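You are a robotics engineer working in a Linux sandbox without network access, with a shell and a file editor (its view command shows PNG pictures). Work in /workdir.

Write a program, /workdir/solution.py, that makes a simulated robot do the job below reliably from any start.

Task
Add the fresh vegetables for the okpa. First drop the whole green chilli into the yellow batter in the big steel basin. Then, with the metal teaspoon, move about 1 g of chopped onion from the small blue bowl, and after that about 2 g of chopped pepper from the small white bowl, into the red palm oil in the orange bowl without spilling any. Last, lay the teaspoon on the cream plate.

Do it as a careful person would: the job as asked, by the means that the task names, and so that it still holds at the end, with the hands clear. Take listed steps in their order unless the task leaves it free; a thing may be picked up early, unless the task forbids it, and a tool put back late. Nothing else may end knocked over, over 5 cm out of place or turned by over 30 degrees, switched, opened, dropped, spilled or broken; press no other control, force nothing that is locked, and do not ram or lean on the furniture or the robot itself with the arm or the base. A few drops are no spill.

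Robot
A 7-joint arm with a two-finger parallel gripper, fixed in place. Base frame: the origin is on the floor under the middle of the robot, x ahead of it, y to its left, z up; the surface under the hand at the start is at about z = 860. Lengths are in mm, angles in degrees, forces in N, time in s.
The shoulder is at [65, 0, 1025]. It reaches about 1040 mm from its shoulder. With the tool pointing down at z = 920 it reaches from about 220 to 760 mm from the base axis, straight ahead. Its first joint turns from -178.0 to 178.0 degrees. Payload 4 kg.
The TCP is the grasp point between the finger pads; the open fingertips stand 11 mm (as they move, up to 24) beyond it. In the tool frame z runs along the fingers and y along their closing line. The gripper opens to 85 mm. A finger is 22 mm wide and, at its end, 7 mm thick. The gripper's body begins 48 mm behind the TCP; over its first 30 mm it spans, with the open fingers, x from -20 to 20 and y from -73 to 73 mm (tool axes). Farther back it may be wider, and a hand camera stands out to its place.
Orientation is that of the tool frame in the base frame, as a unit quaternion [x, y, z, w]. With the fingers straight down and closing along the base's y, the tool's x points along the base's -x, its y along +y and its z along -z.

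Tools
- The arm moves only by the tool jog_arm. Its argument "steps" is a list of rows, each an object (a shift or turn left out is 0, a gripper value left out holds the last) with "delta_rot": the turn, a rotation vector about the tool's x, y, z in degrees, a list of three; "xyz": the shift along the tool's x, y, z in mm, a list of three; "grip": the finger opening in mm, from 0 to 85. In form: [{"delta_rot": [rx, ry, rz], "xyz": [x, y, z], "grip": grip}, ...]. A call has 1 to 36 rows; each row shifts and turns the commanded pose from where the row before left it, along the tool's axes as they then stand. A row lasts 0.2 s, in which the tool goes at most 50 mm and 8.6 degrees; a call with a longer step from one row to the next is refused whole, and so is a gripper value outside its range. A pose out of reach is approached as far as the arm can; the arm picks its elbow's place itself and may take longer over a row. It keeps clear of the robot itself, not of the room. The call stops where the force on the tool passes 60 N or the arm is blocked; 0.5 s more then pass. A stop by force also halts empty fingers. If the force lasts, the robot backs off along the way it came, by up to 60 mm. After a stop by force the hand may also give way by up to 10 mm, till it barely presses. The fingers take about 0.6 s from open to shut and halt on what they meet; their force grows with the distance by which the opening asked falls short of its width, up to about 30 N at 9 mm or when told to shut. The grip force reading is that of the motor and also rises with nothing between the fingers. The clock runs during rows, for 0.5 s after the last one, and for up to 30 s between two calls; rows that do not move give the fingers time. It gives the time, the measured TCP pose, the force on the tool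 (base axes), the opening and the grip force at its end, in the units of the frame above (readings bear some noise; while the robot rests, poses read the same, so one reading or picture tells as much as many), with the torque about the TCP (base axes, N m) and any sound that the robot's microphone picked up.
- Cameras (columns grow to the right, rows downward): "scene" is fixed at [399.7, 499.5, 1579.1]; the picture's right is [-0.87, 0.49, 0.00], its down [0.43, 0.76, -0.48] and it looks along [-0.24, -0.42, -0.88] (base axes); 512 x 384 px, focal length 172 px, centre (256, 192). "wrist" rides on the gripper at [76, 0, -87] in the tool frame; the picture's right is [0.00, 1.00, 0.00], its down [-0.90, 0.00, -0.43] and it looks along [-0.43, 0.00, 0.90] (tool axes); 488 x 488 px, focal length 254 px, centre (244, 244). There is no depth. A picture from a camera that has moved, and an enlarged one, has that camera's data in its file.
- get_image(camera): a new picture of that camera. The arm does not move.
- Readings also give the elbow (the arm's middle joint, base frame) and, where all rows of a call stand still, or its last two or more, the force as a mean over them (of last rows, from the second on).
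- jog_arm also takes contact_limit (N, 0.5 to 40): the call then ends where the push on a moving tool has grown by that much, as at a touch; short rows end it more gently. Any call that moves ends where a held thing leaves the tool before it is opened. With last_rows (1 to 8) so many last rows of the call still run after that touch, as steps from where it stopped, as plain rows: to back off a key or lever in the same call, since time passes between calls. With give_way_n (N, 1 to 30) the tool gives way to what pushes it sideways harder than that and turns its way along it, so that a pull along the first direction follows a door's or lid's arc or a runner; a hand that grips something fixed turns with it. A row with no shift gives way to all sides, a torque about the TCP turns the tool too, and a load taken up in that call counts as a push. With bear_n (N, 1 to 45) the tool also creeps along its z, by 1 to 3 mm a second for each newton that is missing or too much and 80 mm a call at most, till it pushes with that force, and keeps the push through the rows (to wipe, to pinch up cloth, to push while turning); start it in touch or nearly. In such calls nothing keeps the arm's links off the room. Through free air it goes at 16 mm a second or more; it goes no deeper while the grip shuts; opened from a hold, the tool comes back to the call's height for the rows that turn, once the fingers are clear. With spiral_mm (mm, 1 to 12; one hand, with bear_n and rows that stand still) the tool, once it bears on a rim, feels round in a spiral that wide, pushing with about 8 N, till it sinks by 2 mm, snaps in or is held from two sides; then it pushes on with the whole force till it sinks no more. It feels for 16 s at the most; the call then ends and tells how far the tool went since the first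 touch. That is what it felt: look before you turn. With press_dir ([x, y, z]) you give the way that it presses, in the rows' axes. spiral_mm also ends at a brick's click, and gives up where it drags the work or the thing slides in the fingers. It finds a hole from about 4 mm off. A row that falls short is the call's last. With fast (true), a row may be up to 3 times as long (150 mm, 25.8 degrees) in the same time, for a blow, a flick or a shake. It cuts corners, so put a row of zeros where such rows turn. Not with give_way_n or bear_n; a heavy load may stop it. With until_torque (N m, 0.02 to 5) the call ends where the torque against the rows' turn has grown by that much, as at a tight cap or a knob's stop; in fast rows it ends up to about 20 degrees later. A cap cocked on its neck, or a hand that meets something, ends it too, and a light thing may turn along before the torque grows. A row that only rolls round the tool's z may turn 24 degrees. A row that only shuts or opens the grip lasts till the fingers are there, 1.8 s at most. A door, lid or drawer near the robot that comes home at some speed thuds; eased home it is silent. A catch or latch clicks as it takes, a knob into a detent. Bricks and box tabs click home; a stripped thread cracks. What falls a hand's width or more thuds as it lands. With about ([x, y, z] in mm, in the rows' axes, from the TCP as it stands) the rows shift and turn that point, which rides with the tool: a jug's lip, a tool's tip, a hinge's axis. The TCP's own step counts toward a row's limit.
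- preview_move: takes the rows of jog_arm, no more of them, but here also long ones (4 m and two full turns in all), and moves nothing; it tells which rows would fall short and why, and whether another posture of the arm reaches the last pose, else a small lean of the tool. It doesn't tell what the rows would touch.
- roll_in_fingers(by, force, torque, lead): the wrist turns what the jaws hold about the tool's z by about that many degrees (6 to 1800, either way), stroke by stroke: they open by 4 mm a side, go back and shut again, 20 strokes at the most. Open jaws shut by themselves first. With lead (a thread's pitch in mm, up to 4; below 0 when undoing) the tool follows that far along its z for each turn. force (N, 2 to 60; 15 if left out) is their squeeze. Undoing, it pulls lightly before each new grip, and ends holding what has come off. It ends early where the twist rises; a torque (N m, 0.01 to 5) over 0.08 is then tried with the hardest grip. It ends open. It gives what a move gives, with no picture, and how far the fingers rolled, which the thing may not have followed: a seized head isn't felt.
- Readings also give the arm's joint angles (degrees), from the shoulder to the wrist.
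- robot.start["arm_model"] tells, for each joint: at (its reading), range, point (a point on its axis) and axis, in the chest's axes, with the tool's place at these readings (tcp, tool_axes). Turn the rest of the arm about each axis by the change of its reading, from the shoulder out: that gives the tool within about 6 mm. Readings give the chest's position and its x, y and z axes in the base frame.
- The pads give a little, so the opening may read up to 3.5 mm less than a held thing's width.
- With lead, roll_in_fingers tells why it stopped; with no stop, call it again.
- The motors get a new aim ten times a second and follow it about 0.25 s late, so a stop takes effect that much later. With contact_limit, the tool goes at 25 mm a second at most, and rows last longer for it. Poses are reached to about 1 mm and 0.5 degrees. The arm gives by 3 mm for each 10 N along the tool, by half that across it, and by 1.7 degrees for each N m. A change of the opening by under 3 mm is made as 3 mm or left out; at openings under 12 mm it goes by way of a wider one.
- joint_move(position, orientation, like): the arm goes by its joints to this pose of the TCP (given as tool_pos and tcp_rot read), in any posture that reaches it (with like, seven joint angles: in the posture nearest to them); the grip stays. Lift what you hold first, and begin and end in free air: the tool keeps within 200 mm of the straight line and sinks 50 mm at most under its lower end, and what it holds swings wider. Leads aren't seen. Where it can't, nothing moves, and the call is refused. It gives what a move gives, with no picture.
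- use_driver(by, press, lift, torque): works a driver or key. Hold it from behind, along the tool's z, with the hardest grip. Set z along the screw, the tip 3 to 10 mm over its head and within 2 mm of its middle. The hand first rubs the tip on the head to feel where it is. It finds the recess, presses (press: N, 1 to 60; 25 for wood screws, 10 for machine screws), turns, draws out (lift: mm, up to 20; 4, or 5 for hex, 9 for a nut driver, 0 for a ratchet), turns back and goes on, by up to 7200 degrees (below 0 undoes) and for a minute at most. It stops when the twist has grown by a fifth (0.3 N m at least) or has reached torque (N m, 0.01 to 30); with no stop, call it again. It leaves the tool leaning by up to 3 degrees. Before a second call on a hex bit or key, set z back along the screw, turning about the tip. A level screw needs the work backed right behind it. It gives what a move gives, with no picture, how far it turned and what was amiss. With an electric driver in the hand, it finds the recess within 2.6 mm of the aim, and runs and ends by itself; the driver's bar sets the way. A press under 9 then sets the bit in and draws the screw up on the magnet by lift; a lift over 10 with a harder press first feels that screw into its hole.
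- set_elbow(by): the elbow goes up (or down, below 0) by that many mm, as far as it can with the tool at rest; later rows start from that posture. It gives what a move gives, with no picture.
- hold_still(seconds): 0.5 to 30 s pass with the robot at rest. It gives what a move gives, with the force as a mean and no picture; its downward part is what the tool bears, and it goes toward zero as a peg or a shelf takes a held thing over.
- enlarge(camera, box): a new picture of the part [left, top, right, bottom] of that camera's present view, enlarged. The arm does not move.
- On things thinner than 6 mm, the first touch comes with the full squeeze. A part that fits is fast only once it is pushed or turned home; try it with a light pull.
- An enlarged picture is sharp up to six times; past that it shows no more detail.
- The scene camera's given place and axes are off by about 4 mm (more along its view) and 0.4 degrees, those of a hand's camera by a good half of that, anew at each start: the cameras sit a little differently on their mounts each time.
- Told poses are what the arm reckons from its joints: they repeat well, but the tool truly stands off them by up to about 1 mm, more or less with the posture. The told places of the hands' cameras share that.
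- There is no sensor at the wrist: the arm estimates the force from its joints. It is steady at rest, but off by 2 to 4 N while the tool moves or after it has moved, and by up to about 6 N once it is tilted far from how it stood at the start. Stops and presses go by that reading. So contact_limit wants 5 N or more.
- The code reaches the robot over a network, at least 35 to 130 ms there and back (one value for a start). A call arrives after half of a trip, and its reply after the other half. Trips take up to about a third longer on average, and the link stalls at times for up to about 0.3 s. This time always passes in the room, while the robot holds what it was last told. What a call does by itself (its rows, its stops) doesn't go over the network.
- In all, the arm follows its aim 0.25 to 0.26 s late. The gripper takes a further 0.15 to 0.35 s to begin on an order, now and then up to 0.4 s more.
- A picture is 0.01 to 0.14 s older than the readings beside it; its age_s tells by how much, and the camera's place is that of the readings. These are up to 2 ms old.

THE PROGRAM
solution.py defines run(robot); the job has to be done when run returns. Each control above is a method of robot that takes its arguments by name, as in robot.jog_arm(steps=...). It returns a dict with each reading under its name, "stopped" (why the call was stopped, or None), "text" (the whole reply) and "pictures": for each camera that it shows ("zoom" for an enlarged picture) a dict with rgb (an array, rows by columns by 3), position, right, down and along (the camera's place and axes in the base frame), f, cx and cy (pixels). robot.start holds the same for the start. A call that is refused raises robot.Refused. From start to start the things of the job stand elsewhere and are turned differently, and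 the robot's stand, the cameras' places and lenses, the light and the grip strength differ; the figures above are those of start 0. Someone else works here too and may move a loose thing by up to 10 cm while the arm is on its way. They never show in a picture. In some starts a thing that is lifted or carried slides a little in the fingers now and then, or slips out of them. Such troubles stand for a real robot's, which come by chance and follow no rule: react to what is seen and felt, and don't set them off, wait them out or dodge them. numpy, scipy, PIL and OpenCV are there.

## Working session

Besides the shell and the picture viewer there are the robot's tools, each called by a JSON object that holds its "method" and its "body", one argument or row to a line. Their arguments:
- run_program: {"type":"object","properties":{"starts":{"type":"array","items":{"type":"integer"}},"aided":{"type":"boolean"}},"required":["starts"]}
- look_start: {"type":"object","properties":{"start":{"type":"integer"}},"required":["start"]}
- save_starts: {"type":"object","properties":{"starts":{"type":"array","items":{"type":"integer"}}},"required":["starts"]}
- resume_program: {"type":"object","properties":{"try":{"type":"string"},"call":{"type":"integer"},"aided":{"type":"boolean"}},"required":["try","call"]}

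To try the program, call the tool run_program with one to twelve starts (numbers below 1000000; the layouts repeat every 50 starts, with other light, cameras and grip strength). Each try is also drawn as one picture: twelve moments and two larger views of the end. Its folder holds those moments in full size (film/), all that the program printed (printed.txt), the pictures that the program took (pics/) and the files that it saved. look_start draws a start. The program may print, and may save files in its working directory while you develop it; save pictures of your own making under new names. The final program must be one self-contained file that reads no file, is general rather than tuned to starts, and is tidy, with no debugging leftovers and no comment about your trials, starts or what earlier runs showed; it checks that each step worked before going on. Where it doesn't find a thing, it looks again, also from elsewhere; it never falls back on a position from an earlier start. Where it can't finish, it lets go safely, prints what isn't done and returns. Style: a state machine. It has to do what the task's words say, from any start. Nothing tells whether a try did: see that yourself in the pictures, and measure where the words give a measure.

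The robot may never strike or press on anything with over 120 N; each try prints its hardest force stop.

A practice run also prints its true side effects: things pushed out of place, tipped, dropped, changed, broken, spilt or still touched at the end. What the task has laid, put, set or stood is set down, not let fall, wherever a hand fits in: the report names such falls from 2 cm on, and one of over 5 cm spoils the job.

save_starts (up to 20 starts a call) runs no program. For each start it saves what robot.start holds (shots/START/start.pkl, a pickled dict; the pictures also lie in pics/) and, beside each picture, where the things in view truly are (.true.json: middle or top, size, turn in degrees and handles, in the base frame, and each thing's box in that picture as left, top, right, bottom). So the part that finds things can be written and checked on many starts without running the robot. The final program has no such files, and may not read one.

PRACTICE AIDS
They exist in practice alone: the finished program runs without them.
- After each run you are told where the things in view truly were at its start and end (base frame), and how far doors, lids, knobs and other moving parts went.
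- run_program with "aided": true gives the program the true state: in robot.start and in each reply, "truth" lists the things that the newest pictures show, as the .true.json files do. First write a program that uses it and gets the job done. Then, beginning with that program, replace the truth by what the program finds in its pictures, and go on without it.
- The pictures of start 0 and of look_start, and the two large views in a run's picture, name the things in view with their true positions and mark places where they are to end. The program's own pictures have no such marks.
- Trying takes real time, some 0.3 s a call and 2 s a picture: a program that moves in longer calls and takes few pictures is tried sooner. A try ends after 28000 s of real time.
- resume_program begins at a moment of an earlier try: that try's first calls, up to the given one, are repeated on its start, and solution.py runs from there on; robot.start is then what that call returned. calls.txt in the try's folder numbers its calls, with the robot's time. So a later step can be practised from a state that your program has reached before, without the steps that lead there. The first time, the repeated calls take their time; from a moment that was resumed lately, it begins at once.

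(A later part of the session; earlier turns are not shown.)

```bash
cd /workdir; sed -n 1,420p src/h_job.py
```

```text
# ---------------------------------------------------------------- the job

# Portions are measured by counting pieces, to within a slack of so many.
Portion = namedtuple("Portion", "name source grams piece_grams slack")
PORTIONS = (Portion("onion", BLUE_BOWL, 1.0, 0.145, 0.6),
            Portion("pepper", WHITE_BOWL, 2.0, 0.123, 0.8))
MOST_PIECES, TRACE = 6.5, 0.15

# Ways of the spoon's tip: its place from the middle of the dish, height, pitch and any roll.
STROKE = np.array([(-20, 6, 52), (-10, 6, 48), (0, 6, 44), (10, 6, 41), (20, 6, 38),
                   (28, 6.5, 34), (33, 9, 31), (37, 12, 28), (41, 17, 25), (44, 23, 21),
                   (46, 30, 17), (46, 40, 12), (44, 52, 5), (40, 70, -5), (25, 100, -12)], float)
CARRY_PITCH = -14
SETTLE = ((22, 125, -32), (22, 125, -32), (22, 125, CARRY_PITCH))
TIPPINGS = ((48, 76), (56, 76), (64, 76), (72, 76), (80, 62), (100, 62), (100, 50))

CHILLI_GRIP = 10
HEEL = np.array([-11.0, 0, 24])
GRASP_ALONG = -18
SPOON_ON_PLATE = 10

State = Enum("State", """SURVEY PICK_CHILLI DROP_CHILLI PICK_SPOON NUDGE_SPOON TURN_SPOON
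    FETCH_SPOON SCOOP COUNT POUR PUT_BACK RECOUNT NEXT_PORTION SET_DOWN LAY_SPOON CHECK RECOVER
    MAKE_ROOM GIVE_UP END""")
PATIENCE = {State.PICK_SPOON: 36, State.NUDGE_SPOON: 22, State.SCOOP: 90, State.COUNT: 70,
            State.POUR: 45, State.PUT_BACK: 55, State.RECOUNT: 100, State.SET_DOWN: 24,
            State.RECOVER: 16}
REMEDIES = {NoWay: State.MAKE_ROOM, Missing: State.GIVE_UP}
FROM_AFAR = (State.PICK_CHILLI, State.DROP_CHILLI, State.PICK_SPOON, State.TURN_SPOON,
             State.FETCH_SPOON, State.SCOOP, State.SET_DOWN, State.LAY_SPOON)


class Job:
    """The state machine. Each state does one step, checks it and names the state to follow."""

    def __init__(self, robot):
        self.arm = Arm(robot)
        self.planner = Planner(self.arm)
        self.finder = Finder(self.arm, self.planner)
        self.counter = PieceCounter()
        self.visits = Counter()
        self.held, self.homes = None, {}
        self.hold_clear = self.chilli_added = self.spoon_laid = self.load_fell = False
        self.hampered = self.spoon_fell = self.side_unknown = False
        self.yaw = self.tilt = 0
        self.source = self.tipped_into = None
        self.portions = list(PORTIONS)
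        self.added = Counter()
        self.load, self.load_fits = 0, False
        self.stuck = self.tippings = 0
        self.tracks = []

    def run(self):
        state = State.SURVEY
        while state is not State.END:
            self.visits[state] += 1
            if self.visits[state] > PATIENCE.get(state, 8):
                state = State.GIVE_UP
            try:
                if self.arm.wound and state in FROM_AFAR:
                    self.arm.straighten()
                state = getattr(self, state.name.lower())()
            except (Trouble, self.arm.robot.Refused) as trouble:
                print(f"{state.name}: {trouble}")
                state = REMEDIES.get(type(trouble), State.RECOVER)
        self.report()

    def due(self):
        """The state that follows from what is done and what is in the hand."""
        if not self.planner.dishes:
            return State.SURVEY
        if not self.chilli_added:
            return State.DROP_CHILLI if self.held else State.PICK_CHILLI
        if self.spoon_fell:
            return State.FETCH_SPOON
        if not self.held:
            return State.CHECK if self.visits[State.CHECK] else State.PICK_SPOON
        if self.tipped_into:
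            return State.RECOUNT
        if self.load is None:
            return State.COUNT
        if self.load:
            return State.POUR if self.load_fits else State.PUT_BACK
        if self.portions and self.wanted < self.slack:
            return State.NEXT_PORTION
        if self.hampered:
            return State.SET_DOWN
        if not self.portions:
            return State.LAY_SPOON
        hold = self.planner.hold
        fit = np.linalg.norm(hold.hollow - hold.pinch) > 47 and -9 < hold.lean < 33
        return State.SCOOP if fit and self.hold_clear else State.SET_DOWN

    def survey(self):
        self.arm.straighten()
        views = self.finder.survey()
        for thing in Thing:
            for lie in self.finder.guesses(thing, views)[:1]:
                self.finder.lies[thing] = lie
        return State.PICK_CHILLI

    # ---- the chilli

    def pick_chilli(self):
        arm = self.arm
        arm.grip(28)
        place, yaw = self.finder.chilli()
        options = []
        for skew, end, angle in lattice((-18, 0, 18), (0, 180), range(0, 36, 2)):
            pose = tipped(FINGERTIP, place, arm.yaw_at(place, yaw + end + skew), 0,
                          arm.azimuth(place), angle)
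            lift = 0.7 + abs(pose.axes[2, :2]) @ (11, 14)
            cost = 3 * lift + abs(skew) / 6 + abs(pose.yaw - arm.pose.yaw) / 200
            options.append((cost, [pose.raised(130), pose.raised(lift + 30), pose.raised(lift)]))
        over, near, down = self.planner.choose(options, place)
        self.planner.go(over)
        arm.move(near)
        view = arm.look()
        spine = place + CHILLI_HEIGHT * UP + np.outer(np.arange(-15, 16, 3), heading(yaw))
        if view.sample(view.tinted(GREEN), spine[None]).mean() < 0.35:
            raise Trouble("the chilli is no longer under the fingers")
        arm.move(down, contact_limit=15)
        arm.grip(CHILLI_GRIP)
        if not arm.holding:
            raise Trouble("the fingers missed the chilli")
        self.held = Thing.CHILLI
        self.homes.setdefault(Thing.CHILLI, (place, yaw))
        arm.move(down.raised(140), mm=25)
        return State.DROP_CHILLI

    def drop_chilli(self):
        arm = self.arm
        self.planner.face(self.planner.dishes[BASIN] + 60 * UP)
        if not self.finder.dish_is_there(BASIN, arm.look()):
            self.finder.seek_dish(BASIN)
        middle = self.planner.dishes[BASIN]
        azimuth, level = arm.azimuth(middle), BASIN.fill[1]
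        options = []
        for twist, angle, short in lattice(range(-150, 151, 30), range(0, 46, 5), (0, 25, 50)):
            spot = above(middle - short * heading(azimuth), level + 22)
            pose = tipped(FINGERTIP, spot, azimuth + twist, 0, azimuth, angle)
            cost = angle / 8 + short / 15 + abs(pose.yaw - arm.pose.yaw) / 60
            options.append((cost, [pose.raised(70), pose]))
        over, down = self.planner.choose(options, middle)
        self.planner.go(over)
        view = arm.look()
        batter = down.point(FINGERTIP) + circle(45, -22, 24)
        batter = batter[view.sees(batter)]
        if not arm.holding or view.sample(view.tinted(YELLOW), batter[None]).mean() < 0.6:
            raise Trouble("the chilli is not over the batter")
        arm.move(down, mm=25)
        arm.grip(38)
        arm.move(over)
        arm.grip(CHILLI_GRIP)
        if arm.holding:
            raise Trouble("the chilli is still in the fingers")
        self.held, self.chilli_added = None, True
        return State.PICK_SPOON

    # ---- the spoon in the hand

    def pick_spoon(self):
        arm = self.arm
        arm.grip(20)
        place, yaw = self.finder.spoon()
        may_nudge = self.visits[State.NUDGE_SPOON] < 0.6 * self.visits[State.PICK_SPOON]
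        if may_nudge and self.way_into_the_open(place, yaw, 0).any():
            return State.NUDGE_SPOON
        if self.side_unknown and self.finder.spoon_is_face_down():
            return State.TURN_SPOON
        self.side_unknown = False

        def grasp(lean):
            down = placing(HEEL, above(place + GRASP_ALONG * heading(yaw), 0.7), yaw, lean)
            return [down.raised(90), down.raised(30), down]

        over, near, _ = self.planner.choose([(abs(lean - 12), grasp(lean))
                                             for lean in (12, 6, 17, 0, 22)])
        self.planner.go(over)
        arm.move(near)
        place, yaw, roll, quality = fit_spoon(arm.look(), place, yaw)
        if quality < CLEAR_HOLD:
            raise Trouble("the teaspoon is no longer under the fingers")
        self.finder.lies[Thing.SPOON] = place, yaw
        if may_nudge and abs(roll) > 5.5:
            arm.move(over)
            return State.NUDGE_SPOON
        self.homes.setdefault(Thing.SPOON, (place, yaw))
        self.close_on_spoon(grasp(near.lean)[-1], place, yaw)
        self.hampered = False
        return self.lift_spoon()

    def fetch_spoon(self):
        """Take a spoon that has fallen onto a dish wherever its handle is free."""
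        arm, dishes = self.arm, self.planner.dishes
        arm.grip(22)
        found = self.finder.propped_spoon()
        if found is None:
            self.spoon_fell = False
            return State.PICK_SPOON
        place, yaw, pitch = found
        options = []
        for along, lean in lattice(range(-58, 3, 5), range(-12, 49, 12)):
            height = np.interp(along, SPOON_EDGE[:, 0], SPOON_EDGE[:, 2]) - 9
            heel = place + turn(yaw, pitch) @ (along, 0, height)
            lift = max(TABLE + 1 + ground(heel, dishes) - heel[2], 0)
            down = placing(HEEL, heel + lift * UP, arm.yaw_at(place, yaw), lean - pitch)
            if lift < 6:
                options.append((lift + abs(along - GRASP_ALONG) / 20 + abs(lean - 12) / 8,
                                [down.raised(100), down.raised(30), down]))
        over, near, down = self.planner.choose(options)
        self.planner.go(over)
        arm.move(near)
        self.close_on_spoon(down, place, yaw, pitch)
        self.spoon_fell, self.hampered = False, True
        dish = self.dish_under(place + SPOON_HOLLOW[0] * heading(yaw))
        if dish in (BLUE_BOWL, WHITE_BOWL, OIL_BOWL):
            self.source, self.load, self.load_fits = dish, 1, False
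        return self.lift_spoon()

    def close_on_spoon(self, down, place, yaw, pitch=0):
        arm = self.arm
        arm.move(down, contact_limit=15)
        arm.grip(0)
        if not (arm.holding and arm.width < 11):
            raise Trouble("the fingers missed the teaspoon's handle")
        hollow = (place + turn(yaw, pitch) @ SPOON_HOLLOW - arm.pose.p) @ arm.pose.axes
        self.held = Thing.SPOON
        self.planner.carry(Hold([hollow[0], 0, hollow[2], arm.pose.lean + pitch, 0, 0]))

    def lift_spoon(self):
        self.arm.move(self.arm.pose.raised(120), mm=20)
        self.follow_spoon(self.arm.look())
        return self.due()

    def nudge_spoon(self):
        """Press the handle flat, for a spoon that is taken askew turns in the fingers, and slide
        the spoon from any dish that is in the hand's way."""
        arm = self.arm
        place, yaw = self.finder.lies[Thing.SPOON]
        shift = self.way_into_the_open(place, yaw, 8)
        options = []
        for along, skew, lean in lattice((-52, -42, -25, -5, 15, 45), range(-180, 180, 45),
                                         (6, -6, 24, -24)):
            height = max(np.interp(along, SPOON_EDGE[:, 0], SPOON_EDGE[:, 2]) - 2.2, 1.5)
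            down = placing(FINGERTIP, above(place + along * heading(yaw), height),
                           arm.yaw_at(place, yaw + skew), lean)
            cost = along / 5 + abs(lean) / 3 + abs(skew) / 45 + abs(down.yaw - arm.pose.yaw) / 90
            options.append((cost, [down.raised(120), down.raised(14), down]))
        over, near, down = self.planner.choose(options)
        arm.grip(0)
        self.planner.go(over)
        arm.move(near)
        arm.lower(down)
        if shift.any():
            arm.move(down._replace(p=down.p + shift), mm=6)
        self.finder.lies[Thing.SPOON] = place + shift, yaw
        arm.move(arm.pose.raised(14), arm.pose.raised(120), mm=25)
        return State.PICK_SPOON

    def turn_spoon(self):
        """Take a spoon that lies face down by its neck, and loosen the fingers with the hand
        level: it swings face up on the lower finger. Then lay it down again."""
        arm = self.arm
        place, yaw = self.finder.lies[Thing.SPOON]
        neck, options = above(place + SPOON_NECK * heading(yaw), 0.6), []
        down = placing(FINGERTIP, neck, yaw)
        for roll, swing in lattice((-90, 90), range(-120, 121, 30)):
            aslant = placing(FINGERTIP, above(neck, 12), yaw, 0, roll / 4)
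            options.append((abs(swing), [down.raised(140), down.raised(20), down, down.raised(140),
                                         Pose(above(neck, 210), yaw + swing, 0, roll),
                                         aslant.raised(130), aslant]))
        over, near, *_, level, back, aslant = self.planner.choose(options)
        self.planner.go(over)
        arm.move(near)
        self.close_on_spoon(down, place, yaw)
        self.hampered = True
        arm.move(over, level, mm=25)
        arm.grip(12.5)
        arm.rest()
        arm.grip(0)
        if not arm.holding:
            raise Trouble("the teaspoon has left the fingers")
        arm.move(back, aslant.raised(10), mm=25)
        self.release(aslant)
        return State.PICK_SPOON

    def way_into_the_open(self, place, yaw, spare):
        """The least shift that brings the lying spoon from under the rims and gives the hand
        room beside its handle. A shift toward the robot, where the table ends, counts more."""
        span = np.arange(-80, 81, 8)
        shifts = lattice(span, span, [0])
        points = (place + shifts)[:, None] + np.outer((GRASP_ALONG, -65, 25, 65), heading(yaw))
        lack = sum(np.maximum(rim + spare + np.array([0.9 * top, 8, 8, 8]) - apart(points, at), 0)
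                   for dish, at in self.planner.dishes.items() for rim, top in dish.wall[-1:])
        inward = np.maximum(self.arm.radius(place) - self.arm.radius(place + shifts), 0)
        return shifts[np.argmin(4 * lack.sum(1) + np.linalg.norm(shifts, axis=1) + inward)]

    def follow_spoon(self, view):
        """Note how the spoon sits in the fingers, where it may have slid."""
        if not self.arm.holding:
            raise Trouble("the teaspoon has left the fingers")
        hold, quality = fit_hold(view, self.planner.hold, 9)
        if quality < CLEAR_HOLD + 0.1:
            hold, quality = fit_hold(view, self.planner.hold, 27)
        self.hold_clear = quality > CLEAR_HOLD and abs(hold.roll) < 8.5 and self.arm.width > 4
        if quality > CLEAR_HOLD - 0.1:
            self.planner.carry(hold)

    def spoon_poses(self, place, way, yaw, tilt=0):
        """The poses that lead the spoon's tip along a way that is reckoned from a place."""
        hold = self.planner.hold
        return [placing(hold.tip, above(place + along * heading(yaw), height), yaw,
                        hold.lean - pitch, tilt + sum(roll)) for along, height, pitch, *roll in way]

    def steer(self, dish, way, **pace):
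        poses = self.spoon_poses(self.planner.dishes[dish], way, self.yaw, self.tilt)
        self.arm.move(*poses, pivot=self.planner.hold.tip, **pace)

    def approach(self, dish, ways):
        """Choose a yaw and one of the (cost, way) pairs that ways gives for it, and go along its
        first two marks. Gives the rest of the way, or None if dish or spoon are not as planned.
        A far dish is reached with the hand tilted outward."""
        arm, planner = self.arm, self.planner
        place, tip = planner.dishes[dish], planner.hold.tip
        azimuth, options, choices = arm.azimuth(place), [], []
        tilts = (0, 8, 16, 24) if arm.radius(place) > 590 else (0,)
        for yaw, tilt in lattice(azimuth + np.arange(-160, 161, 10), tilts):
            for cost, way in ways(yaw):
                choices.append((way, yaw, tilt * np.sign(azimuth - yaw)))
                options.append((cost + tilt / 3 + abs(yaw - arm.pose.yaw) / 200,
                                self.spoon_poses(place, *choices[-1])))
        poses = planner.choose(options, place, tip)
        way, self.yaw, self.tilt = choices[[option[1] is poses for option in options].index(True)]
        planner.go(poses[0], 30)
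        arm.move(poses[1], pivot=tip, mm=15, deg=5)
        view = arm.look()
        self.follow_spoon(view)
        there = self.finder.dish_is_there(dish, view)
        if there and apart(planner.dishes[dish], place) < 10 \
                and np.linalg.norm(planner.hold.tip - tip) < 7:
            return way[2:]
        self.steer(dish, way[:1], mm=15, deg=5)
        if not there:
            self.finder.seek_dish(dish)
        return None

    # ---- the portions

    @property
    def wanted(self):
        """How many pieces of the present portion are still to go."""
        portion = self.portions[0]
        return portion.grams / portion.piece_grams - self.added[portion.source]

    @property
    def slack(self):
        return self.portions[0].slack + 0.1 * max(len(self.tracks) - 14, 0)

    def strokes(self, yaw):
        """The stroke toward a yaw, with its cost. A heap does not stay on the spoon, so the
        stroke is short, and begins further from the wall only where its track is dug out."""
        dug = sum(np.exp(-(wrap(yaw - track) / 18) ** 2) for track in self.tracks)
        start = max(28 - min(self.wanted, 3) * (1.5 + 3.2 * dug), -8)
        pitch = np.interp(start + 4, STROKE[:6, 0], STROKE[:6, 2])
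        yield 3 * dug, [(10, 110, 0), (10, 75, 0), (start - 8, 58, pitch + 12),
                        (start - 8, 24, pitch + 10), (start + 2, 6, pitch + 4),
                        *STROKE[STROKE[:, 0] > min(start + 4, 24)], *SETTLE]

    def scoop(self):
        self.source = self.portions[0].source
        way = self.approach(self.source, self.strokes)
        if way and self.due() is State.SCOOP:
            self.steer(self.source, way[:2])
            self.tracks.append(self.yaw)
            self.load = None
            self.steer(self.source, way[2:-len(SETTLE)], mm=14)
        return self.due()

    def pieces_on_spoon(self):
        """How many loose pieces are on the spoon, and how many of them on its front."""
        arm = self.arm
        self.follow_spoon(arm.look())
        hold = self.planner.hold
        view = arm.look(arm.pose.point(hold.point(SPOON_HOLLOW + (4, 0, 0))), 38)
        return np.subtract(self.counter.count(view, hold), self.stuck)

    def count(self):
        """Count the load as it was scooped, and again when it has slid to the spoon's back. It
        is carried only if it is not too much, the counts agree and no piece hangs on the tip."""
        scooped, _ = self.pieces_on_spoon()
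        self.steer(self.source, SETTLE, mm=15, deg=5)
        settled, hanging = self.pieces_on_spoon()
        self.load = round((scooped + 3 * settled) / 4) if settled > 0.5 else 0
        self.load_fits = (self.hold_clear and abs(scooped - settled) < 1.4 and hanging < 0.3
                          and self.load < min(self.wanted + self.slack, MOST_PIECES))
        return self.due()

    def emptyings(self, dish):
        """Ways to empty the spoon into a dish, the best first. It is tipped; what then stays on
        it is by turns rolled off sideways and wiped off on the rim."""
        radius, rim = dish.wall[-1]
        if not self.tippings:
            return [((5, rim + 20, 0), (-15, low + 2, 30), (-20, low, 48), (-20, height, pitch),
                     (-10, low + 50, 40))
                    for height, pitch in TIPPINGS for low in [40 if pitch > 70 else height - 8]]
        if self.tippings % 2:
            return [((25, rim + 30, 0), (25, rim + rise, 10, roll), (25, rim + rise + 5, 20, roll),
                     (25, rim + rise, 10, roll), (25, 115, 0))
                    for rise in (25, 40, 60) for roll in (70, -70)]
        low = rim - 2 - self.tippings / 2
        return [((5, rim + 20, 0), (16 - radius, rim + 6, pitch), (14 - radius, low, pitch),
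                 (-radius, low, pitch), (-radius, low, pitch), (-radius, rim + 12, pitch))
                for pitch in (34, 42)]

    def tip_out(self, dish):
        ways = [((15, 115, CARRY_PITCH), *way, (15, 115, 0)) for way in self.emptyings(dish)]
        way = self.approach(dish, lambda yaw: enumerate(ways))
```

```bash
cd /workdir; sed -n 420,580p src/h_job.py; cat src/g_finder.py
```

```text
        way = self.approach(dish, lambda yaw: enumerate(ways))
        if way:
            self.tipped_into = dish
            self.steer(dish, way[:3], mm=15, deg=5)
            self.steer(dish, way[3:])
            self.tippings += 1
        return self.due()

    def pour(self):
        return self.tip_out(OIL_BOWL)

    def put_back(self):
        return self.tip_out(self.source)

    def recount(self):
        """See what is still on the spoon after a tipping."""
        seen, _ = self.pieces_on_spoon()
        self.unload(self.tipped_into, max(round(seen), int(seen > TRACE)))
        if not self.load or self.tippings > 6:
            self.stuck = max(self.stuck + seen, 0)
            self.load = self.tippings = 0
        return self.due()

    def unload(self, dish, left):
        """Note that the load has gone into a dish, but for so many pieces."""
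        if dish is OIL_BOWL:
            self.added[self.source] += (self.load or 0) - left
        self.load, self.tipped_into = left, None

    def next_portion(self):
        self.portions.pop(0)
        self.tracks = []
        return self.due()

    # ---- letting go

    def release(self, down):
        """Lower what is held to that pose, let go of it and draw the hand away."""
        arm = self.arm
        arm.lower(down.raised(max(TABLE + 0.7 - down.point(HEEL)[2], 0)))
        arm.grip(arm.width + 14)
        self.held = None
        self.planner.carry(None)
        arm.move(arm.pose.raised(30), mm=10)
        arm.move(arm.pose.raised(90))

    def set_down(self):
        """Put what is held back where it lay, so that it can be taken afresh."""
        arm = self.arm
        place, yaw = self.homes[self.held]

        def down(yaw):
            if self.held is Thing.CHILLI:
                return tipped(FINGERTIP, above(place, 8), yaw, 0, arm.azimuth(place), 12)
            return self.spoon_poses(place, [(SPOON_TIP[0], SPOON_TIP[2] + 2, 0)], yaw)[0]

        downs = [down(arm.yaw_at(place, yaw + skew)) for skew in (0, -15, 15, -30, 30, 180)]
        over, near = self.planner.choose([(rank, [pose.raised(110), pose.raised(25)])
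                                          for rank, pose in enumerate(downs)])
        self.planner.go(over, 30)
        arm.move(near, mm=25)
        if self.held is Thing.SPOON:
            self.follow_spoon(arm.look())
        self.finder.lies[self.held] = place, near.yaw
        self.release(down(near.yaw))
        return self.due()

    def lay_spoon(self):
        tip, height = SPOON_TIP[0], SPOON_TIP[2] + SPOON_ON_PLATE + 3
        way = (tip, 120, 0), (tip, 60, 0), (tip, height + 12, 0)
        if not self.approach(PLATE, lambda yaw: [(0, way)]):
            return State.LAY_SPOON
        self.release(*self.spoon_poses(self.planner.dishes[PLATE], [(tip, height, 0)], self.yaw,
                                       self.tilt))
        return State.CHECK

    def check(self):
        """See that the spoon lies on the plate, from one side after another."""
        arm, plate = self.arm, self.planner.dishes[PLATE]
        sides = self.yaw + np.array([0, -30, 30]) + 50 * (self.visits[State.CHECK] - 1)
        self.planner.face(plate, [arm.yaw_at(plate, side) for side in sides])
        view = arm.look(plate, 125)
        place, *_, quality = fit_spoon(view, plate + SPOON_ON_PLATE * UP, self.yaw, 14)
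        self.spoon_laid = (quality > 0.4 and self.finder.dish_is_there(PLATE, view)
                           and apart(place, self.planner.dishes[PLATE]) < 30)
        return State.END if self.spoon_laid or self.visits[State.CHECK] > 2 else State.CHECK

    # ---- when things go wrong

    def dish_under(self, point):
        return next((dish for dish, place in self.planner.dishes.items()
                     if apart(point, place) < dish.wall[-1][0]), None)

    def note_fall(self):
        """What was held has slipped out of the fingers: note where it and its load have gone."""
        pose = self.arm.pose
        self.finder.lies[self.held] = above(pose.point(FINGERTIP), 0), pose.yaw
        if self.held is Thing.CHILLI:
            self.chilli_added = apart(pose.point(FINGERTIP), self.planner.dishes[BASIN]) < 100
        else:
            dish = self.dish_under(pose.point(self.planner.hold.hollow))
            self.load_fell |= self.load != 0 and dish not in (self.source, OIL_BOWL)
            self.unload(dish, 0)
            self.spoon_fell, self.side_unknown, self.tippings = True, True, 0
        self.held = None
        self.planner.carry(None)

    def recover(self):
        """Feel what is still in the fingers, and rise clear."""
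        arm = self.arm
        arm.rest()
        if self.held and not arm.holding:
            self.note_fall()
        if not self.held:
            arm.grip(max(arm.width, 26))
        if arm.pose.p[2] < TABLE + 150:
            lean = self.planner.hold.lean - CARRY_PITCH if self.planner.hold else arm.pose.lean
            with suppress(NoWay):
                arm.move(arm.pose.raised(30), mm=10)
                arm.move(arm.pose._replace(p=above(arm.pose.p, 180), lean=lean), mm=20, deg=5)
        return self.due()

    def make_room(self):
        """The arm has no way to go on: give up the load, or else the posture or the hold."""
        self.recover()
        if self.load and self.load_fits:
            self.load_fits = False
        else:
            self.hampered = not self.arm.wound
            self.arm.straighten()
        return self.due()

    def give_up(self):
        """Put the load back and set down what is held, with two tries for each."""
        for step in (self.put_back, self.put_back, self.set_down, self.set_down):
            with suppress(Trouble, self.arm.robot.Refused):
                if self.recover() is State.RECOUNT:
                    self.recount()
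                if self.held and (self.load != 0 or step == self.set_down):
                    step()
        return State.END

    def report(self):
        for portion in PORTIONS:
            grams = self.added[portion.source] * portion.piece_grams
            print(f"{portion.name}: about {grams:.2f} g of {portion.grams:g} g in the oil")
        undone = ["the chilli is not in the batter"] * (not self.chilli_added)
        undone += [f"the {portion.name} is not all in the oil" for portion in self.portions]
        undone += ["the teaspoon was not seen on the plate"] * (not self.spoon_laid)
        undone += ["a piece is stuck on the teaspoon"] * int(self.stuck > TRACE)
        undone += ["a spoonful fell with the teaspoon"] * bool(self.load_fell)
        print("Not done: " + "; ".join(undone) if undone else "Done.")


def run(robot):
    Job(robot).run()


# ---------------------------------------------------------------- finding things

CLEAR_RIM, CLEAR_SPOON, CLEAR_HOLD, CLEAR_PROP = 0.6, 0.55, 0.5, 0.45


class Finder:
    """Keeps track of where things are, and seeks them when they are not there."""

    def __init__(self, arm, planner):
        self.arm, self.planner = arm, planner
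        span = np.arange(-1140, 1141, 12)
        table = lattice(span, span, [TABLE])
        self.table = table[(arm.radius(table) > 150) & (arm.radius(table) < 1020)]
        room = arm.look_from_room()
        self.middle = np.median([arm.azimuth(dish_places([room], dish, self.table)[0][0])
                                 for dish in DISHES])
        self.lies = {}

    def views_of(self, places, distance, inward=0):
        """Whole and enlarged pictures from over those of the places that the arm gets to."""
        arm, views = self.arm, []
        twist = 90 * np.sign(arm.pose.yaw - arm.azimuth(arm.pose.p))
        for place in places:
            with suppress(NoWay):
                self.planner.face(place, [arm.azimuth(place) + twist], distance)
                views += [arm.look(), arm.look(place - inward * heading(arm.azimuth(place)), 200)]
        return views

    def survey(self, offset=0):
        """Go over the whole table and note where the dishes stand."""
        arm = self.arm
        stops = self.middle + offset + np.array([-48, -16, 16, 48])
        if arm.azimuth(arm.pose.p) > self.middle:
            stops = stops[::-1]
        views = self.views_of([above(arm.shoulder + (520 + 4 * offset) * heading(stop), 0)
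                               for stop in stops], 470, 150) + [arm.look_from_room()]
        for dish in DISHES:
            self.planner.dishes[dish] = find_dish(views, dish, self.table)[0]
        return views

    def outlooks(self, place):
        """Sets of pictures, from ever further afield, in which to seek a thing last seen there."""
        if place is not None:
            side = 90 * heading(self.arm.azimuth(place) + 90)
            yield self.views_of([place - side, place + side], 410)
        yield self.survey()
        yield self.survey(16)

    def guesses(self, thing, views):
        """The few likeliest places and yaws of the chilli or the spoon within the arm's reach."""
        limit = 900 if thing is Thing.CHILLI else 720
        within = self.table[self.arm.radius(self.table) < limit]
        found = [find for view in views for find in
                 (find_chillies(view) if thing is Thing.CHILLI else find_spoons(view, within))]
        kept = []
        for _, place, yaw in sorted(found, key=lambda find: find[0]):
            if self.arm.radius(place) < limit and all(apart(place, at) > 30 for at, _ in kept):
                kept.append((place, yaw))
        return kept[:3]

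    def candidates(self, thing):
        """Places and yaws that are worth a close look, beginning where the thing last lay."""
        place = None
        if thing in self.lies:
            place, yaw = self.lies[thing]
            yield place, yaw
        for views in self.outlooks(place):
            yield from self.guesses(thing, views)

    def dish_is_there(self, dish, view):
        """Whether the picture shows the dish about where it stood; its place is then updated."""
        place, quality = fit_rim(view, dish, self.planner.dishes[dish])
        if quality > CLEAR_RIM:
            self.planner.dishes[dish] = place
        return quality > CLEAR_RIM

    def seek_dish(self, dish):
        for views in self.outlooks(self.planner.dishes[dish]):
            place, quality = find_dish(views + [self.arm.look_from_room()], dish, self.table)
            if quality > CLEAR_RIM:
                self.planner.dishes[dish] = place
                return
        raise Missing(f"the {dish.name} was not found")

    def chilli(self):
        """The chilli's place and yaw, seen from close by."""
        arm = self.arm
        for guess, _ in self.candidates(Thing.CHILLI):
            with suppress(NoWay):
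                self.planner.face(guess)
                found = find_chillies(arm.look(guess, 170))
                for misfit, place, yaw in sorted(found, key=lambda find: find[0]):
                    if misfit < 0.7 and arm.radius(place) < 900:
                        self.lies[Thing.CHILLI] = place, yaw
                        return place, yaw
        raise Missing("the chilli was not found")

    def spoon_lies_near(self, guess, yaw):
        """Whether a close look shows the spoon flat on the table there; its lie is then noted."""
        with suppress(NoWay):
            yaw = self.arm.yaw_at(guess, yaw)
            self.planner.face(guess, [yaw])
            view, dishes = self.arm.look(guess, 90), self.planner.dishes
            place, yaw, _, quality = fit_spoon(view, guess, yaw, 12)
            quality = max(quality, fit_spoon(view, place, yaw, 4, FACE_DOWN)[-1])
            hidden = view.hides(place + spoon_outline(2)[0] @ turn(yaw).T, dishes).mean()
            if quality > CLEAR_SPOON * max(1 - hidden, 0.75) and all(
                    apart(place, middle) > dish.wall[0][0] for dish, middle in dishes.items()):
                self.lies[Thing.SPOON] = place, yaw
                return True
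        return False

    def spoon(self):
        """The metal spoon's place and yaw on the table, seen from close by."""
        if any(self.spoon_lies_near(*guess) for guess in self.candidates(Thing.SPOON)):
            return self.lies[Thing.SPOON]
        raise Missing("the teaspoon was not found")

    def spoon_is_face_down(self):
        """Judged by the curve of its outline, which shows only from the sides."""
        place, yaw = self.lies[Thing.SPOON]
        lead = 0
        for side in (-90, 90):
            with suppress(NoWay):
                self.planner.face(place, None, 330, yaw + side)
                view = self.arm.look(place, 90)
                lead += (fit_spoon(view, place, yaw, 8, FACE_DOWN)[-1]
                         - fit_spoon(view, place, yaw, 8, FACE_UP)[-1])
        return lead > 0.06

    def propped_spoon(self):
        """The place, yaw and pitch of a fallen spoon, if it has come to rest on a dish."""
        place, yaw = self.lies[Thing.SPOON]
        if self.spoon_lies_near(place, yaw):
            return None
        for side in 80 * heading(self.arm.azimuth(place) + np.array([90, 0])):
            views = self.views_of([place - side, place + side], 350)
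            for dish in DISHES:
                any(self.dish_is_there(dish, view) for view in views[::2])
            if any(self.spoon_lies_near(*guess) for guess in self.guesses(Thing.SPOON, views)):
                return None
            q, quality = find_propped_spoon(views[1::2], place, self.planner.dishes)
            if quality > CLEAR_PROP and (q[2] > TABLE + 2.5 or abs(q[4]) > 4):
                return q[:3], q[3], q[4]
        return None
```

```bash
cd /workdir; cat src/a_geometry.py src/b_things.py src/f_arm.py
```

```text
import base64
from collections import Counter, namedtuple
from contextlib import suppress
from enum import Enum

import cv2
import numpy as np
from numpy.lib.stride_tricks import sliding_window_view
from scipy.optimize import minimize
from scipy.spatial.transform import Rotation

TABLE = 860.0
UP = np.array([0.0, 0.0, 1.0])
TCP = np.zeros(3)


# ---------------------------------------------------------------- geometry

def heading(yaw):
    """Level unit vector(s) at a yaw in degrees."""
    yaw = np.radians(yaw)
    return np.stack([np.cos(yaw), np.sin(yaw), np.zeros_like(yaw)], -1)


def bearing(vector):
    return np.degrees(np.arctan2(vector[..., 1], vector[..., 0]))


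def wrap(angle):
    return (angle + 180) % 360 - 180


def ramp(x, low, high):
    return np.clip((x - low) / (high - low), 0, 1)


def above(place, height):
    """The point that lies height over the table at a place."""
    return np.array([place[0], place[1], TABLE + height])


def apart(a, b):
    return np.hypot(a[..., 0] - b[..., 0], a[..., 1] - b[..., 1])


def circle(radius, height, count):
    return radius * heading(np.arange(count) * 360 / count) + height * UP


def lattice(*axes):
    """Every combination of the values on the axes, one a row."""
    return np.stack(np.meshgrid(*axes, indexing="ij"), -1).reshape(-1, len(axes)).astype(float)


def turn(yaw, pitch=0.0, roll=0.0):
    angles = np.stack(np.broadcast_arrays(yaw, pitch, roll), -1)
    return Rotation.from_euler("ZYX", angles, degrees=True).as_matrix()


class Pose(namedtuple("Pose", "p yaw lean roll")):
    """A tool pose. The camera's side faces yaw, and lean tips the fingers that way."""

    @property
    def axes(self):
        return turn(self.yaw, -self.lean, 180 + self.roll)

    def point(self, local):
        return self.p + self.axes @ local

    def raised(self, by):
        return self._replace(p=self.p + by * UP)


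def placing(local, world, yaw, lean=0.0, roll=0.0):
    """The pose that brings a point of the tool's frame to a point of the room."""
    return Pose(world - Pose(TCP, yaw, lean, roll).point(local), yaw, lean, roll)


def tipped(local, world, yaw, lean, toward, angle):
    """As placing, with the fingers tipped by a further angle toward a bearing."""
    more = angle * heading(toward - yaw)
    return placing(local, world, yaw, lean + more[0], more[1])


def sweep(start, poses, pivot, mm, deg):
    """Places and axes of the tool in steps along the poses, the pivot going straight."""
    marks = [np.r_[pose.point(pivot), pose[1:]] for pose in (start, *poses)]
    steps = []
    for a, b in zip(marks, marks[1:]):
        yaw, lean, roll = abs(b - a)[3:]
        shift, angle = np.linalg.norm((b - a)[:3]), np.hypot(yaw + roll, lean)
        travel = shift + np.radians(angle) * np.linalg.norm(pivot)
        count = int(max(shift / mm, angle / deg, travel / 48)) + 1
        steps.append(np.linspace(a, b, count + 1)[1:])
    steps = np.vstack(steps)
    axes = turn(steps[:, 3], -steps[:, 4], 180 + steps[:, 5])
    return steps[:, :3] - axes @ pivot, axes


# ---------------------------------------------------------------- the things

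Tint = namedtuple("Tint", "hue spread saturation")
YELLOW, ORANGE, RED = Tint(47, 12, 0.5), Tint(38, 13, 0.45), Tint(2, 20, 0.4)
BLUE, PURPLE, GREEN = Tint(212, 22, 0.35), Tint(305, 45, 0.13), Tint(105, 35, 0.35)
PINK = Tint(315, 35, 0.25)
PALE = None

# wall: radius and height of the inner wall from floor to rim; fill: those of the contents.
Dish = namedtuple("Dish", "name wall wall_tint fill fill_tint")
SMALL_WALL = ((30, 3.5), (39.5, 10), (44, 16), (50.5, 30), (57, 49))
BASIN = Dish("steel basin", ((105, 3), (138, 92), (150, 100)), YELLOW, (110, 45), YELLOW)
BLUE_BOWL = Dish("blue bowl", SMALL_WALL, BLUE, (38, 15), PURPLE)
WHITE_BOWL = Dish("white bowl", SMALL_WALL, PALE, (38, 15), RED)
OIL_BOWL = Dish("orange bowl", ((28, 3), (62, 28), (93, 67)), ORANGE, (40, 15), RED)
PLATE = Dish("cream plate", ((55, 3.5), (75, 22), (100, 38)), PALE, (55, 4), PALE)
DISHES = (BASIN, BLUE_BOWL, WHITE_BOWL, OIL_BOWL, PLATE)

Thing = Enum("Thing", "CHILLI SPOON")
CHILLI_HEIGHT = 7.0

# The teaspoon at rest: place along it, half width and height of its edge.
SPOON_EDGE = np.array([
    (-70, 0, 1.5), (-69, 2.8, 1.5), (-67.5, 3.9, 1.5), (-65, 4.6, 1.5), (-50, 4.3, 2.5),
    (-30, 3.75, 5.5), (-10, 2.85, 9), (10, 2.1, 12.5), (17, 2.05, 13.2), (21, 2.4, 13),
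    (25.1, 3.4, 12.5), (26.1, 5.6, 12.3), (27.1, 7.25, 12.2), (29.2, 9.2, 12), (32.3, 11.15, 11.6),
    (35.3, 12.5, 11.2), (39.4, 13.75, 10.7), (43.5, 14.3, 10.2), (47.6, 14.35, 9.6),
    (51.7, 13.85, 9.1), (55.8, 12.7, 8.6), (59.8, 11.25, 8.1), (63.9, 9.3, 7.5), (67, 7.05, 7.2),
    (69, 5, 6.8), (70.1, 3.5, 6.6), (70.3, 0, 6.5)])
SPOON_TIP = np.array([70.3, 0, 6.5])
SPOON_HOLLOW = np.array([47.0, 0, 9])
SPOON_UNDERSIDE = np.array([(-70, 0), (-52, 0.5), (-30, 4), (17, 12), (25, 11), (33, 4), (47, 0),
                            (60, 2), (70, 5.5)])
SPOON_BALANCE, SPOON_NECK = 8, 12
# How it lies either way up: height, pitch and roll.
FACE_UP, FACE_DOWN = (0, 0, 0), (15, 4, 180)
SPOON_HANDLE = np.array([(-67.0, 0, 1), (-52, 0, 1.5), (-36, 0, 4), (10, 0, 11)])


def spoon_outline(step):
    """Points round the spoon's edge, closest together at its ends, and the edge's way at each."""
    pieces = np.linalg.norm(np.diff(SPOON_EDGE, axis=0), axis=1)
    length = np.r_[0, np.cumsum(pieces * np.interp(SPOON_EDGE[1:, 0], (-65, -50, 17, 25, 67, 70),
                                                   (2, 0.3, 0.3, 1, 1, 1.5)))]
    at = np.arange(step / 3, length[-1], step)
    here, ahead = (np.stack([np.interp(at + d, length, column) for column in SPOON_EDGE.T], -1)
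                   for d in (0, 0.3))
    way = (ahead - here) / np.linalg.norm(ahead - here, axis=1, keepdims=True)
    return np.vstack([here, here * (1, -1, 1)]), np.vstack([way, way * (1, -1, 1)])


def ground(points, dishes):
    """The height of what a falling spoon would come to rest on at each of the points."""
    return np.max([np.interp(apart(points, place), *np.vstack([dish.wall, np.add(
        dish.wall[-1], (3, 0))]).T, right=0) for dish, place in dishes.items()], 0)


def resting(places, yaw, dishes):
    """The height and the pitch at which the spoon would rest at each place, among the dishes."""
    span, pitches = np.arange(-69, 70, 3), np.arange(-42, 43, 3)
    floor = ground(places[:, None] + np.outer(span, heading(yaw)), dishes)
    underside = [np.insert(SPOON_UNDERSIDE, 1, 0, 1) @ axes.T for axes in turn(0, pitches)]
    heights = np.array([(floor - np.interp(span, *line.T[::2], np.inf, np.inf)).max(1)
                        for line in underside])
    lowest = np.argmin(heights - SPOON_BALANCE * np.sin(np.radians(pitches))[:, None], 0)
    return heights[lowest, np.arange(len(places))], pitches[lowest]


# ---------------------------------------------------------------- the arm

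class Trouble(Exception):
    """A step did not go as it should."""


class NoWay(Trouble):
    """The arm has no clear way to do a step."""


class Missing(Trouble):
    """A thing was sought from all sides and not found."""


FINGERTIP = np.array([0.0, 0, 24])
# Tall things stand only beyond this distance from the shoulder, and no higher than this.
NEAR_ZONE, TALL = 560, 262
ANYWHERE = object()
UPPER_ARM, FOREARM, WRIST_TO_TCP = 420.8, 314.4, 309.4

# Balls (x, y, z, radius in the tool's frame) that cover fingers, gripper, camera and wrist.
HAND = np.array(
    [(x, y, 17, 7) for x in (-5, 5) for y in (-6, 6)]
    + [(0, side * y, z, r) for side in (-1, 1)
       for y, z, r in ((8, 0, 13), (18, -22, 18), (35, -50, 22), (42, -75, 24))]
    + [(0, 0, -70, 30), (0, 0, -110, 45), (-52, 0, -105, 22), (82, 0, -100, 25),
       (55, 0, -125, 15), (65, 28, -165, 25), (65, -28, -165, 25), (0, 0, -170, 48),
       (0, 0, -240, 48), (0, 0, -310, 55)], float)


class Arm:
    """Moves the tool through poses and takes pictures. Yaw is kept unwrapped, like joint 7."""

    def __init__(self, robot):
        self.robot = robot
        start = robot.start
        self.shoulder = np.array(start["arm_model"]["point"][0]) * (1, 1, 0) \
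            + start["chest position"]
        self.lens = start["pictures"]["wrist"]
        self.opening = start["grip_width"]
        self.read(start, self.azimuth(np.array(start["tool_pos"])) + start["joint angles"][6])
        self.mount = fit_mount(self.lens, self.pose)

    def read(self, reply, yaw_near):
        yaw, pitch, roll = Rotation.from_quat(reply["tcp_rot"]).as_euler("ZYX", degrees=True)
        self.pose = Pose(np.array(reply["tool_pos"], float), yaw_near + wrap(yaw - yaw_near),
                         -pitch, wrap(roll - 180))
        self.width = reply["grip_width"]
        self.wound = abs(reply["joint angles"][2]) > 40

    @property
    def holding(self):
        return self.width > self.opening + 1.2

    def azimuth(self, place):
        return bearing(place - self.shoulder)

    def radius(self, place):
        return apart(place, self.shoulder)

    def yaw_at(self, place, yaw):
        """The yaw unwrapped so that joint 7 can give it at a place."""
        return self.azimuth(place) + wrap(yaw - self.azimuth(place))

    def rows(self, places, axes):
        """The rows of jog_arm that lead from here through the given places and axes."""
        places, axes = np.vstack([self.pose.p, places]), np.vstack([[self.pose.axes], axes])
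        shifts = np.einsum("nji,nj->ni", axes[:-1], np.diff(places, axis=0))
        turns = Rotation.from_matrix(axes[:-1].transpose(0, 2, 1) @ axes[1:]).as_rotvec(True)
        return [{"xyz": s.tolist(), "delta_rot": t.tolist()} for s, t in zip(shifts, turns)]

    def reaches(self, poses):
        rows = self.rows([pose.p for pose in poses], [pose.axes for pose in poses])
        try:
            return "would fall short" not in self.robot.preview_move(steps=rows[:36])
        except self.robot.Refused:
            return True

    def move(self, *poses, pivot=TCP, mm=40, deg=8, **limits):
        places, axes = sweep(self.pose, poses, pivot, mm, deg)
        yaws = np.unwrap(np.r_[self.pose.yaw, bearing(axes[:, :, 0])], period=360)
        for part in np.array_split(np.arange(len(places)), -(-len(places) // 36)):
            reply = self.robot.jog_arm(steps=self.rows(places[part], axes[part]), **limits)
            self.read(reply, (yaws[part[0]] + yaws[part[-1] + 1]) / 2)
            if reply["stopped"]:
                raise Trouble(reply["stopped"])
            if np.linalg.norm(self.pose.p - places[part[-1]]) > 12:
                raise NoWay("the arm fell short of its aim")

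    def lower(self, pose):
        """Go gently down to the pose, or as far as the first touch."""
        places, axes = sweep(self.pose, [pose], TCP, 5, 4)
        self.read(self.robot.jog_arm(steps=self.rows(places, axes), contact_limit=10), pose.yaw)

    def rest(self):
        self.read(self.robot.hold_still(seconds=1), self.pose.yaw)

    def grip(self, opening):
        self.opening = opening
        self.read(self.robot.jog_arm(steps=[{"grip": opening}] * 2), self.pose.yaw)

    def straighten(self):
        """Bring the elbow upright, from where every joint has room both ways."""
        azimuth = self.azimuth(self.pose.p)
        twist = np.clip(self.pose.yaw - azimuth, -90, 90)
        place = above(self.shoulder + 400 * heading(azimuth), max(self.pose.p[2] - TABLE, 220))
        goal = Pose(place, azimuth + twist, 10, 0)
        with suppress(Trouble):
            self.move(goal, mm=30)
        with suppress(self.robot.Refused):
            self.read(self.robot.joint_move(
                position=place.tolist(),
                orientation=Rotation.from_matrix(goal.axes).as_quat().tolist(),
                like=[float(x) for x in (azimuth, 10, 0, 90, 0, 70, twist)]), goal.yaw)

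    def way_to(self, goal):
        """Poses that lead to the goal on an arc round the shoulder, within the near zone."""
        a, b = (np.r_[self.azimuth(pose.p), self.radius(pose.p), pose.p[2], pose[1:]]
                for pose in (self.pose, goal))
        swing = abs(b[0] - a[0])
        marks = np.linspace(a, b, int(max(swing / 8, abs(b[3] - a[3]) / 45)) + 2)[1:]
        if swing > 12:
            marks[:-1, 1] = np.minimum(marks[:-1, 1], NEAR_ZONE)
        return [Pose(self.shoulder * (1, 1, 0) + radius * heading(azimuth) + z * UP, *angles)
                for azimuth, radius, z, *angles in marks]

    def reach_margin(self, places, axes):
        """Roughly how many degrees the joints have to spare along a path."""
        wrist = places - WRIST_TO_TCP * axes[:, :, 2] - self.shoulder
        span = np.linalg.norm(wrist, axis=1, keepdims=True)
        out = wrist / span
        up = UP - out * out[:, 2:]
        up /= np.linalg.norm(up, axis=1, keepdims=True)
        foot = (span ** 2 + UPPER_ARM ** 2 - FOREARM ** 2) / (2 * span)
        forearm = wrist - out * foot - up * np.sqrt(np.maximum(UPPER_ARM ** 2 - foot ** 2, 0))
        elbow = (span[:, 0] ** 2 - UPPER_ARM ** 2 - FOREARM ** 2) / (2 * UPPER_ARM * FOREARM)
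        bend = (forearm * axes[:, :, 2]).sum(1) / np.linalg.norm(forearm, axis=1)
        elbow, bend = np.degrees(np.arccos(np.clip([elbow, bend], -1, 1)))
        return np.min([(730 - span[:, 0]) / 2, 145 - elbow, 117 - bend,
                       (apart(wrist, TCP) - 120) / 12])

    def look(self, at=None, half=40):
        """A wrist picture, enlarged to half mm round a point if one is given."""
        if at is None:
            reply = self.robot.get_image(camera="wrist")
            return View(reply["pictures"]["wrist"], self.pose, self.mount)
        local = self.mount.axes @ ((at - self.pose.p) @ self.pose.axes - self.mount.place)
        size = np.array(self.lens["rgb"].shape[1::-1])
        half = int(np.clip(half * self.lens["f"] / local[2], 42, size.min() // 2))
        middle = (self.lens["cx"], self.lens["cy"]) + self.lens["f"] * local[:2] / local[2]
        u, v = (int(x) for x in np.clip(middle, half, size - half))
        reply = self.robot.enlarge(camera="wrist", box=[u - half, v - half, u + half, v + half])
        return View(reply["pictures"]["zoom"], self.pose, self.mount)

    def look_from_room(self):
        return View(self.robot.get_image(camera="scene")["pictures"]["scene"])


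class Planner:
    """Picks, among ways of doing a step, one that the arm reaches and that touches nothing."""

    def __init__(self, arm):
        self.arm = arm
        self.dishes = {}
        self.carry(None)

    def carry(self, hold):
        """Reckon with a spoon in the hand, or with none."""
        self.hold, self.balls = hold, HAND
        if hold is not None:
            self.balls = np.vstack([HAND, [(*hold.point(at), 4) for at in SPOON_HANDLE]])

    def gap(self, places, axes, target=None):
        """The least room that the hand has along a path, in mm. It has to keep from the table,
        from the dishes, and from the tall things that may stand behind its target."""
        centres = places[:, None] + np.einsum("nij,kj->nki", axes, self.balls[:, :3])
        height, size = centres[..., 2] - TABLE, self.balls[:, 3]
        gaps = [(height - size - 45)[:, self.balls[:, 2] < -90].min()]
        outermost = self.arm.radius(centres) + size
        if target is ANYWHERE:
            short_of_them = NEAR_ZONE + 0.3 * height - outermost
            gaps.append(np.maximum(height - size - TALL, short_of_them).min())
        elif target is not None:
            gaps.append((self.arm.radius(target) + 130 + 0.4 * height - outermost).min())
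        for dish, place in self.dishes.items():
            section = np.stack([apart(centres, place), height], -1)
            wall = np.array(dish.wall, float)
            for a, b in zip(wall, wall[1:]):
                along = np.clip((section - a) @ (b - a) / ((b - a) @ (b - a)), 0, 1)
                off = np.linalg.norm(section - a - along[..., None] * (b - a), axis=-1)
                gaps.append((off - size).min())
        return min(gaps)

    def choose(self, options, target=None, pivot=TCP):
        """The best of the (cost, poses) options, the way to the first pose included."""
        arm, queue = self.arm, [(cost, False, k) for k, (cost, _) in enumerate(options)]
        while queue:
            queue.sort(reverse=True)
            cost, weighed, k = queue.pop()
            poses = options[k][1]
            way = arm.way_to(poses[0])
            if weighed:
                if arm.reaches(way + poses[1:]):
                    return poses
                continue
            work, way = sweep(poses[0], poses, pivot, 8, 4), sweep(arm.pose, way, TCP, 25, 8)
            reach, gap = arm.reach_margin(*work), self.gap(*work, target)
            if min(reach, gap) > 0:
                cost += (max(5 - reach, 0) + max(8 - gap, 0)
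                         + max(2 - arm.reach_margin(*way), 0) + max(10 - self.gap(*way), 0))
                queue.append((cost, True, k))
        raise NoWay("no clear way was found")

    def go(self, pose, mm=40):
        self.arm.move(*self.arm.way_to(pose), mm=mm)

    def face(self, place, yaws=None, distance=410, toward=None):
        """Bring the wrist camera to that distance from a place: as nearly over it as it goes,
        or else looking aslant toward a bearing."""
        arm = self.arm
        azimuth = arm.azimuth(place)
        place = place - max(arm.radius(place) - 760, 0) * heading(azimuth)
        twist = arm.pose.yaw - arm.azimuth(arm.pose.p)
        lean, angles = 12, (-24, -12, 0, 8, 16, 24, 32, 40)
        if self.hold is not None:
            lean, angles = self.hold.lean + 12, (0, 8)
        toward, angles = (azimuth, angles) if toward is None else (toward, (35,))
        if yaws is None:
            yaws = azimuth + np.arange(-150, 151, 30)
        sight = np.array([-0.21, 0, 0.98])
        options = [(abs(yaw - azimuth - twist) / 60 + abs(angle) / 8 + 40 * (1 - part),
                    [tipped(CAMERA + part * distance * sight, place, yaw, lean, toward, angle)])
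                   for yaw in yaws for angle in angles for part in (1, 0.9, 0.8, 0.7)]
        self.go(self.choose(options, ANYWHERE)[0])
```

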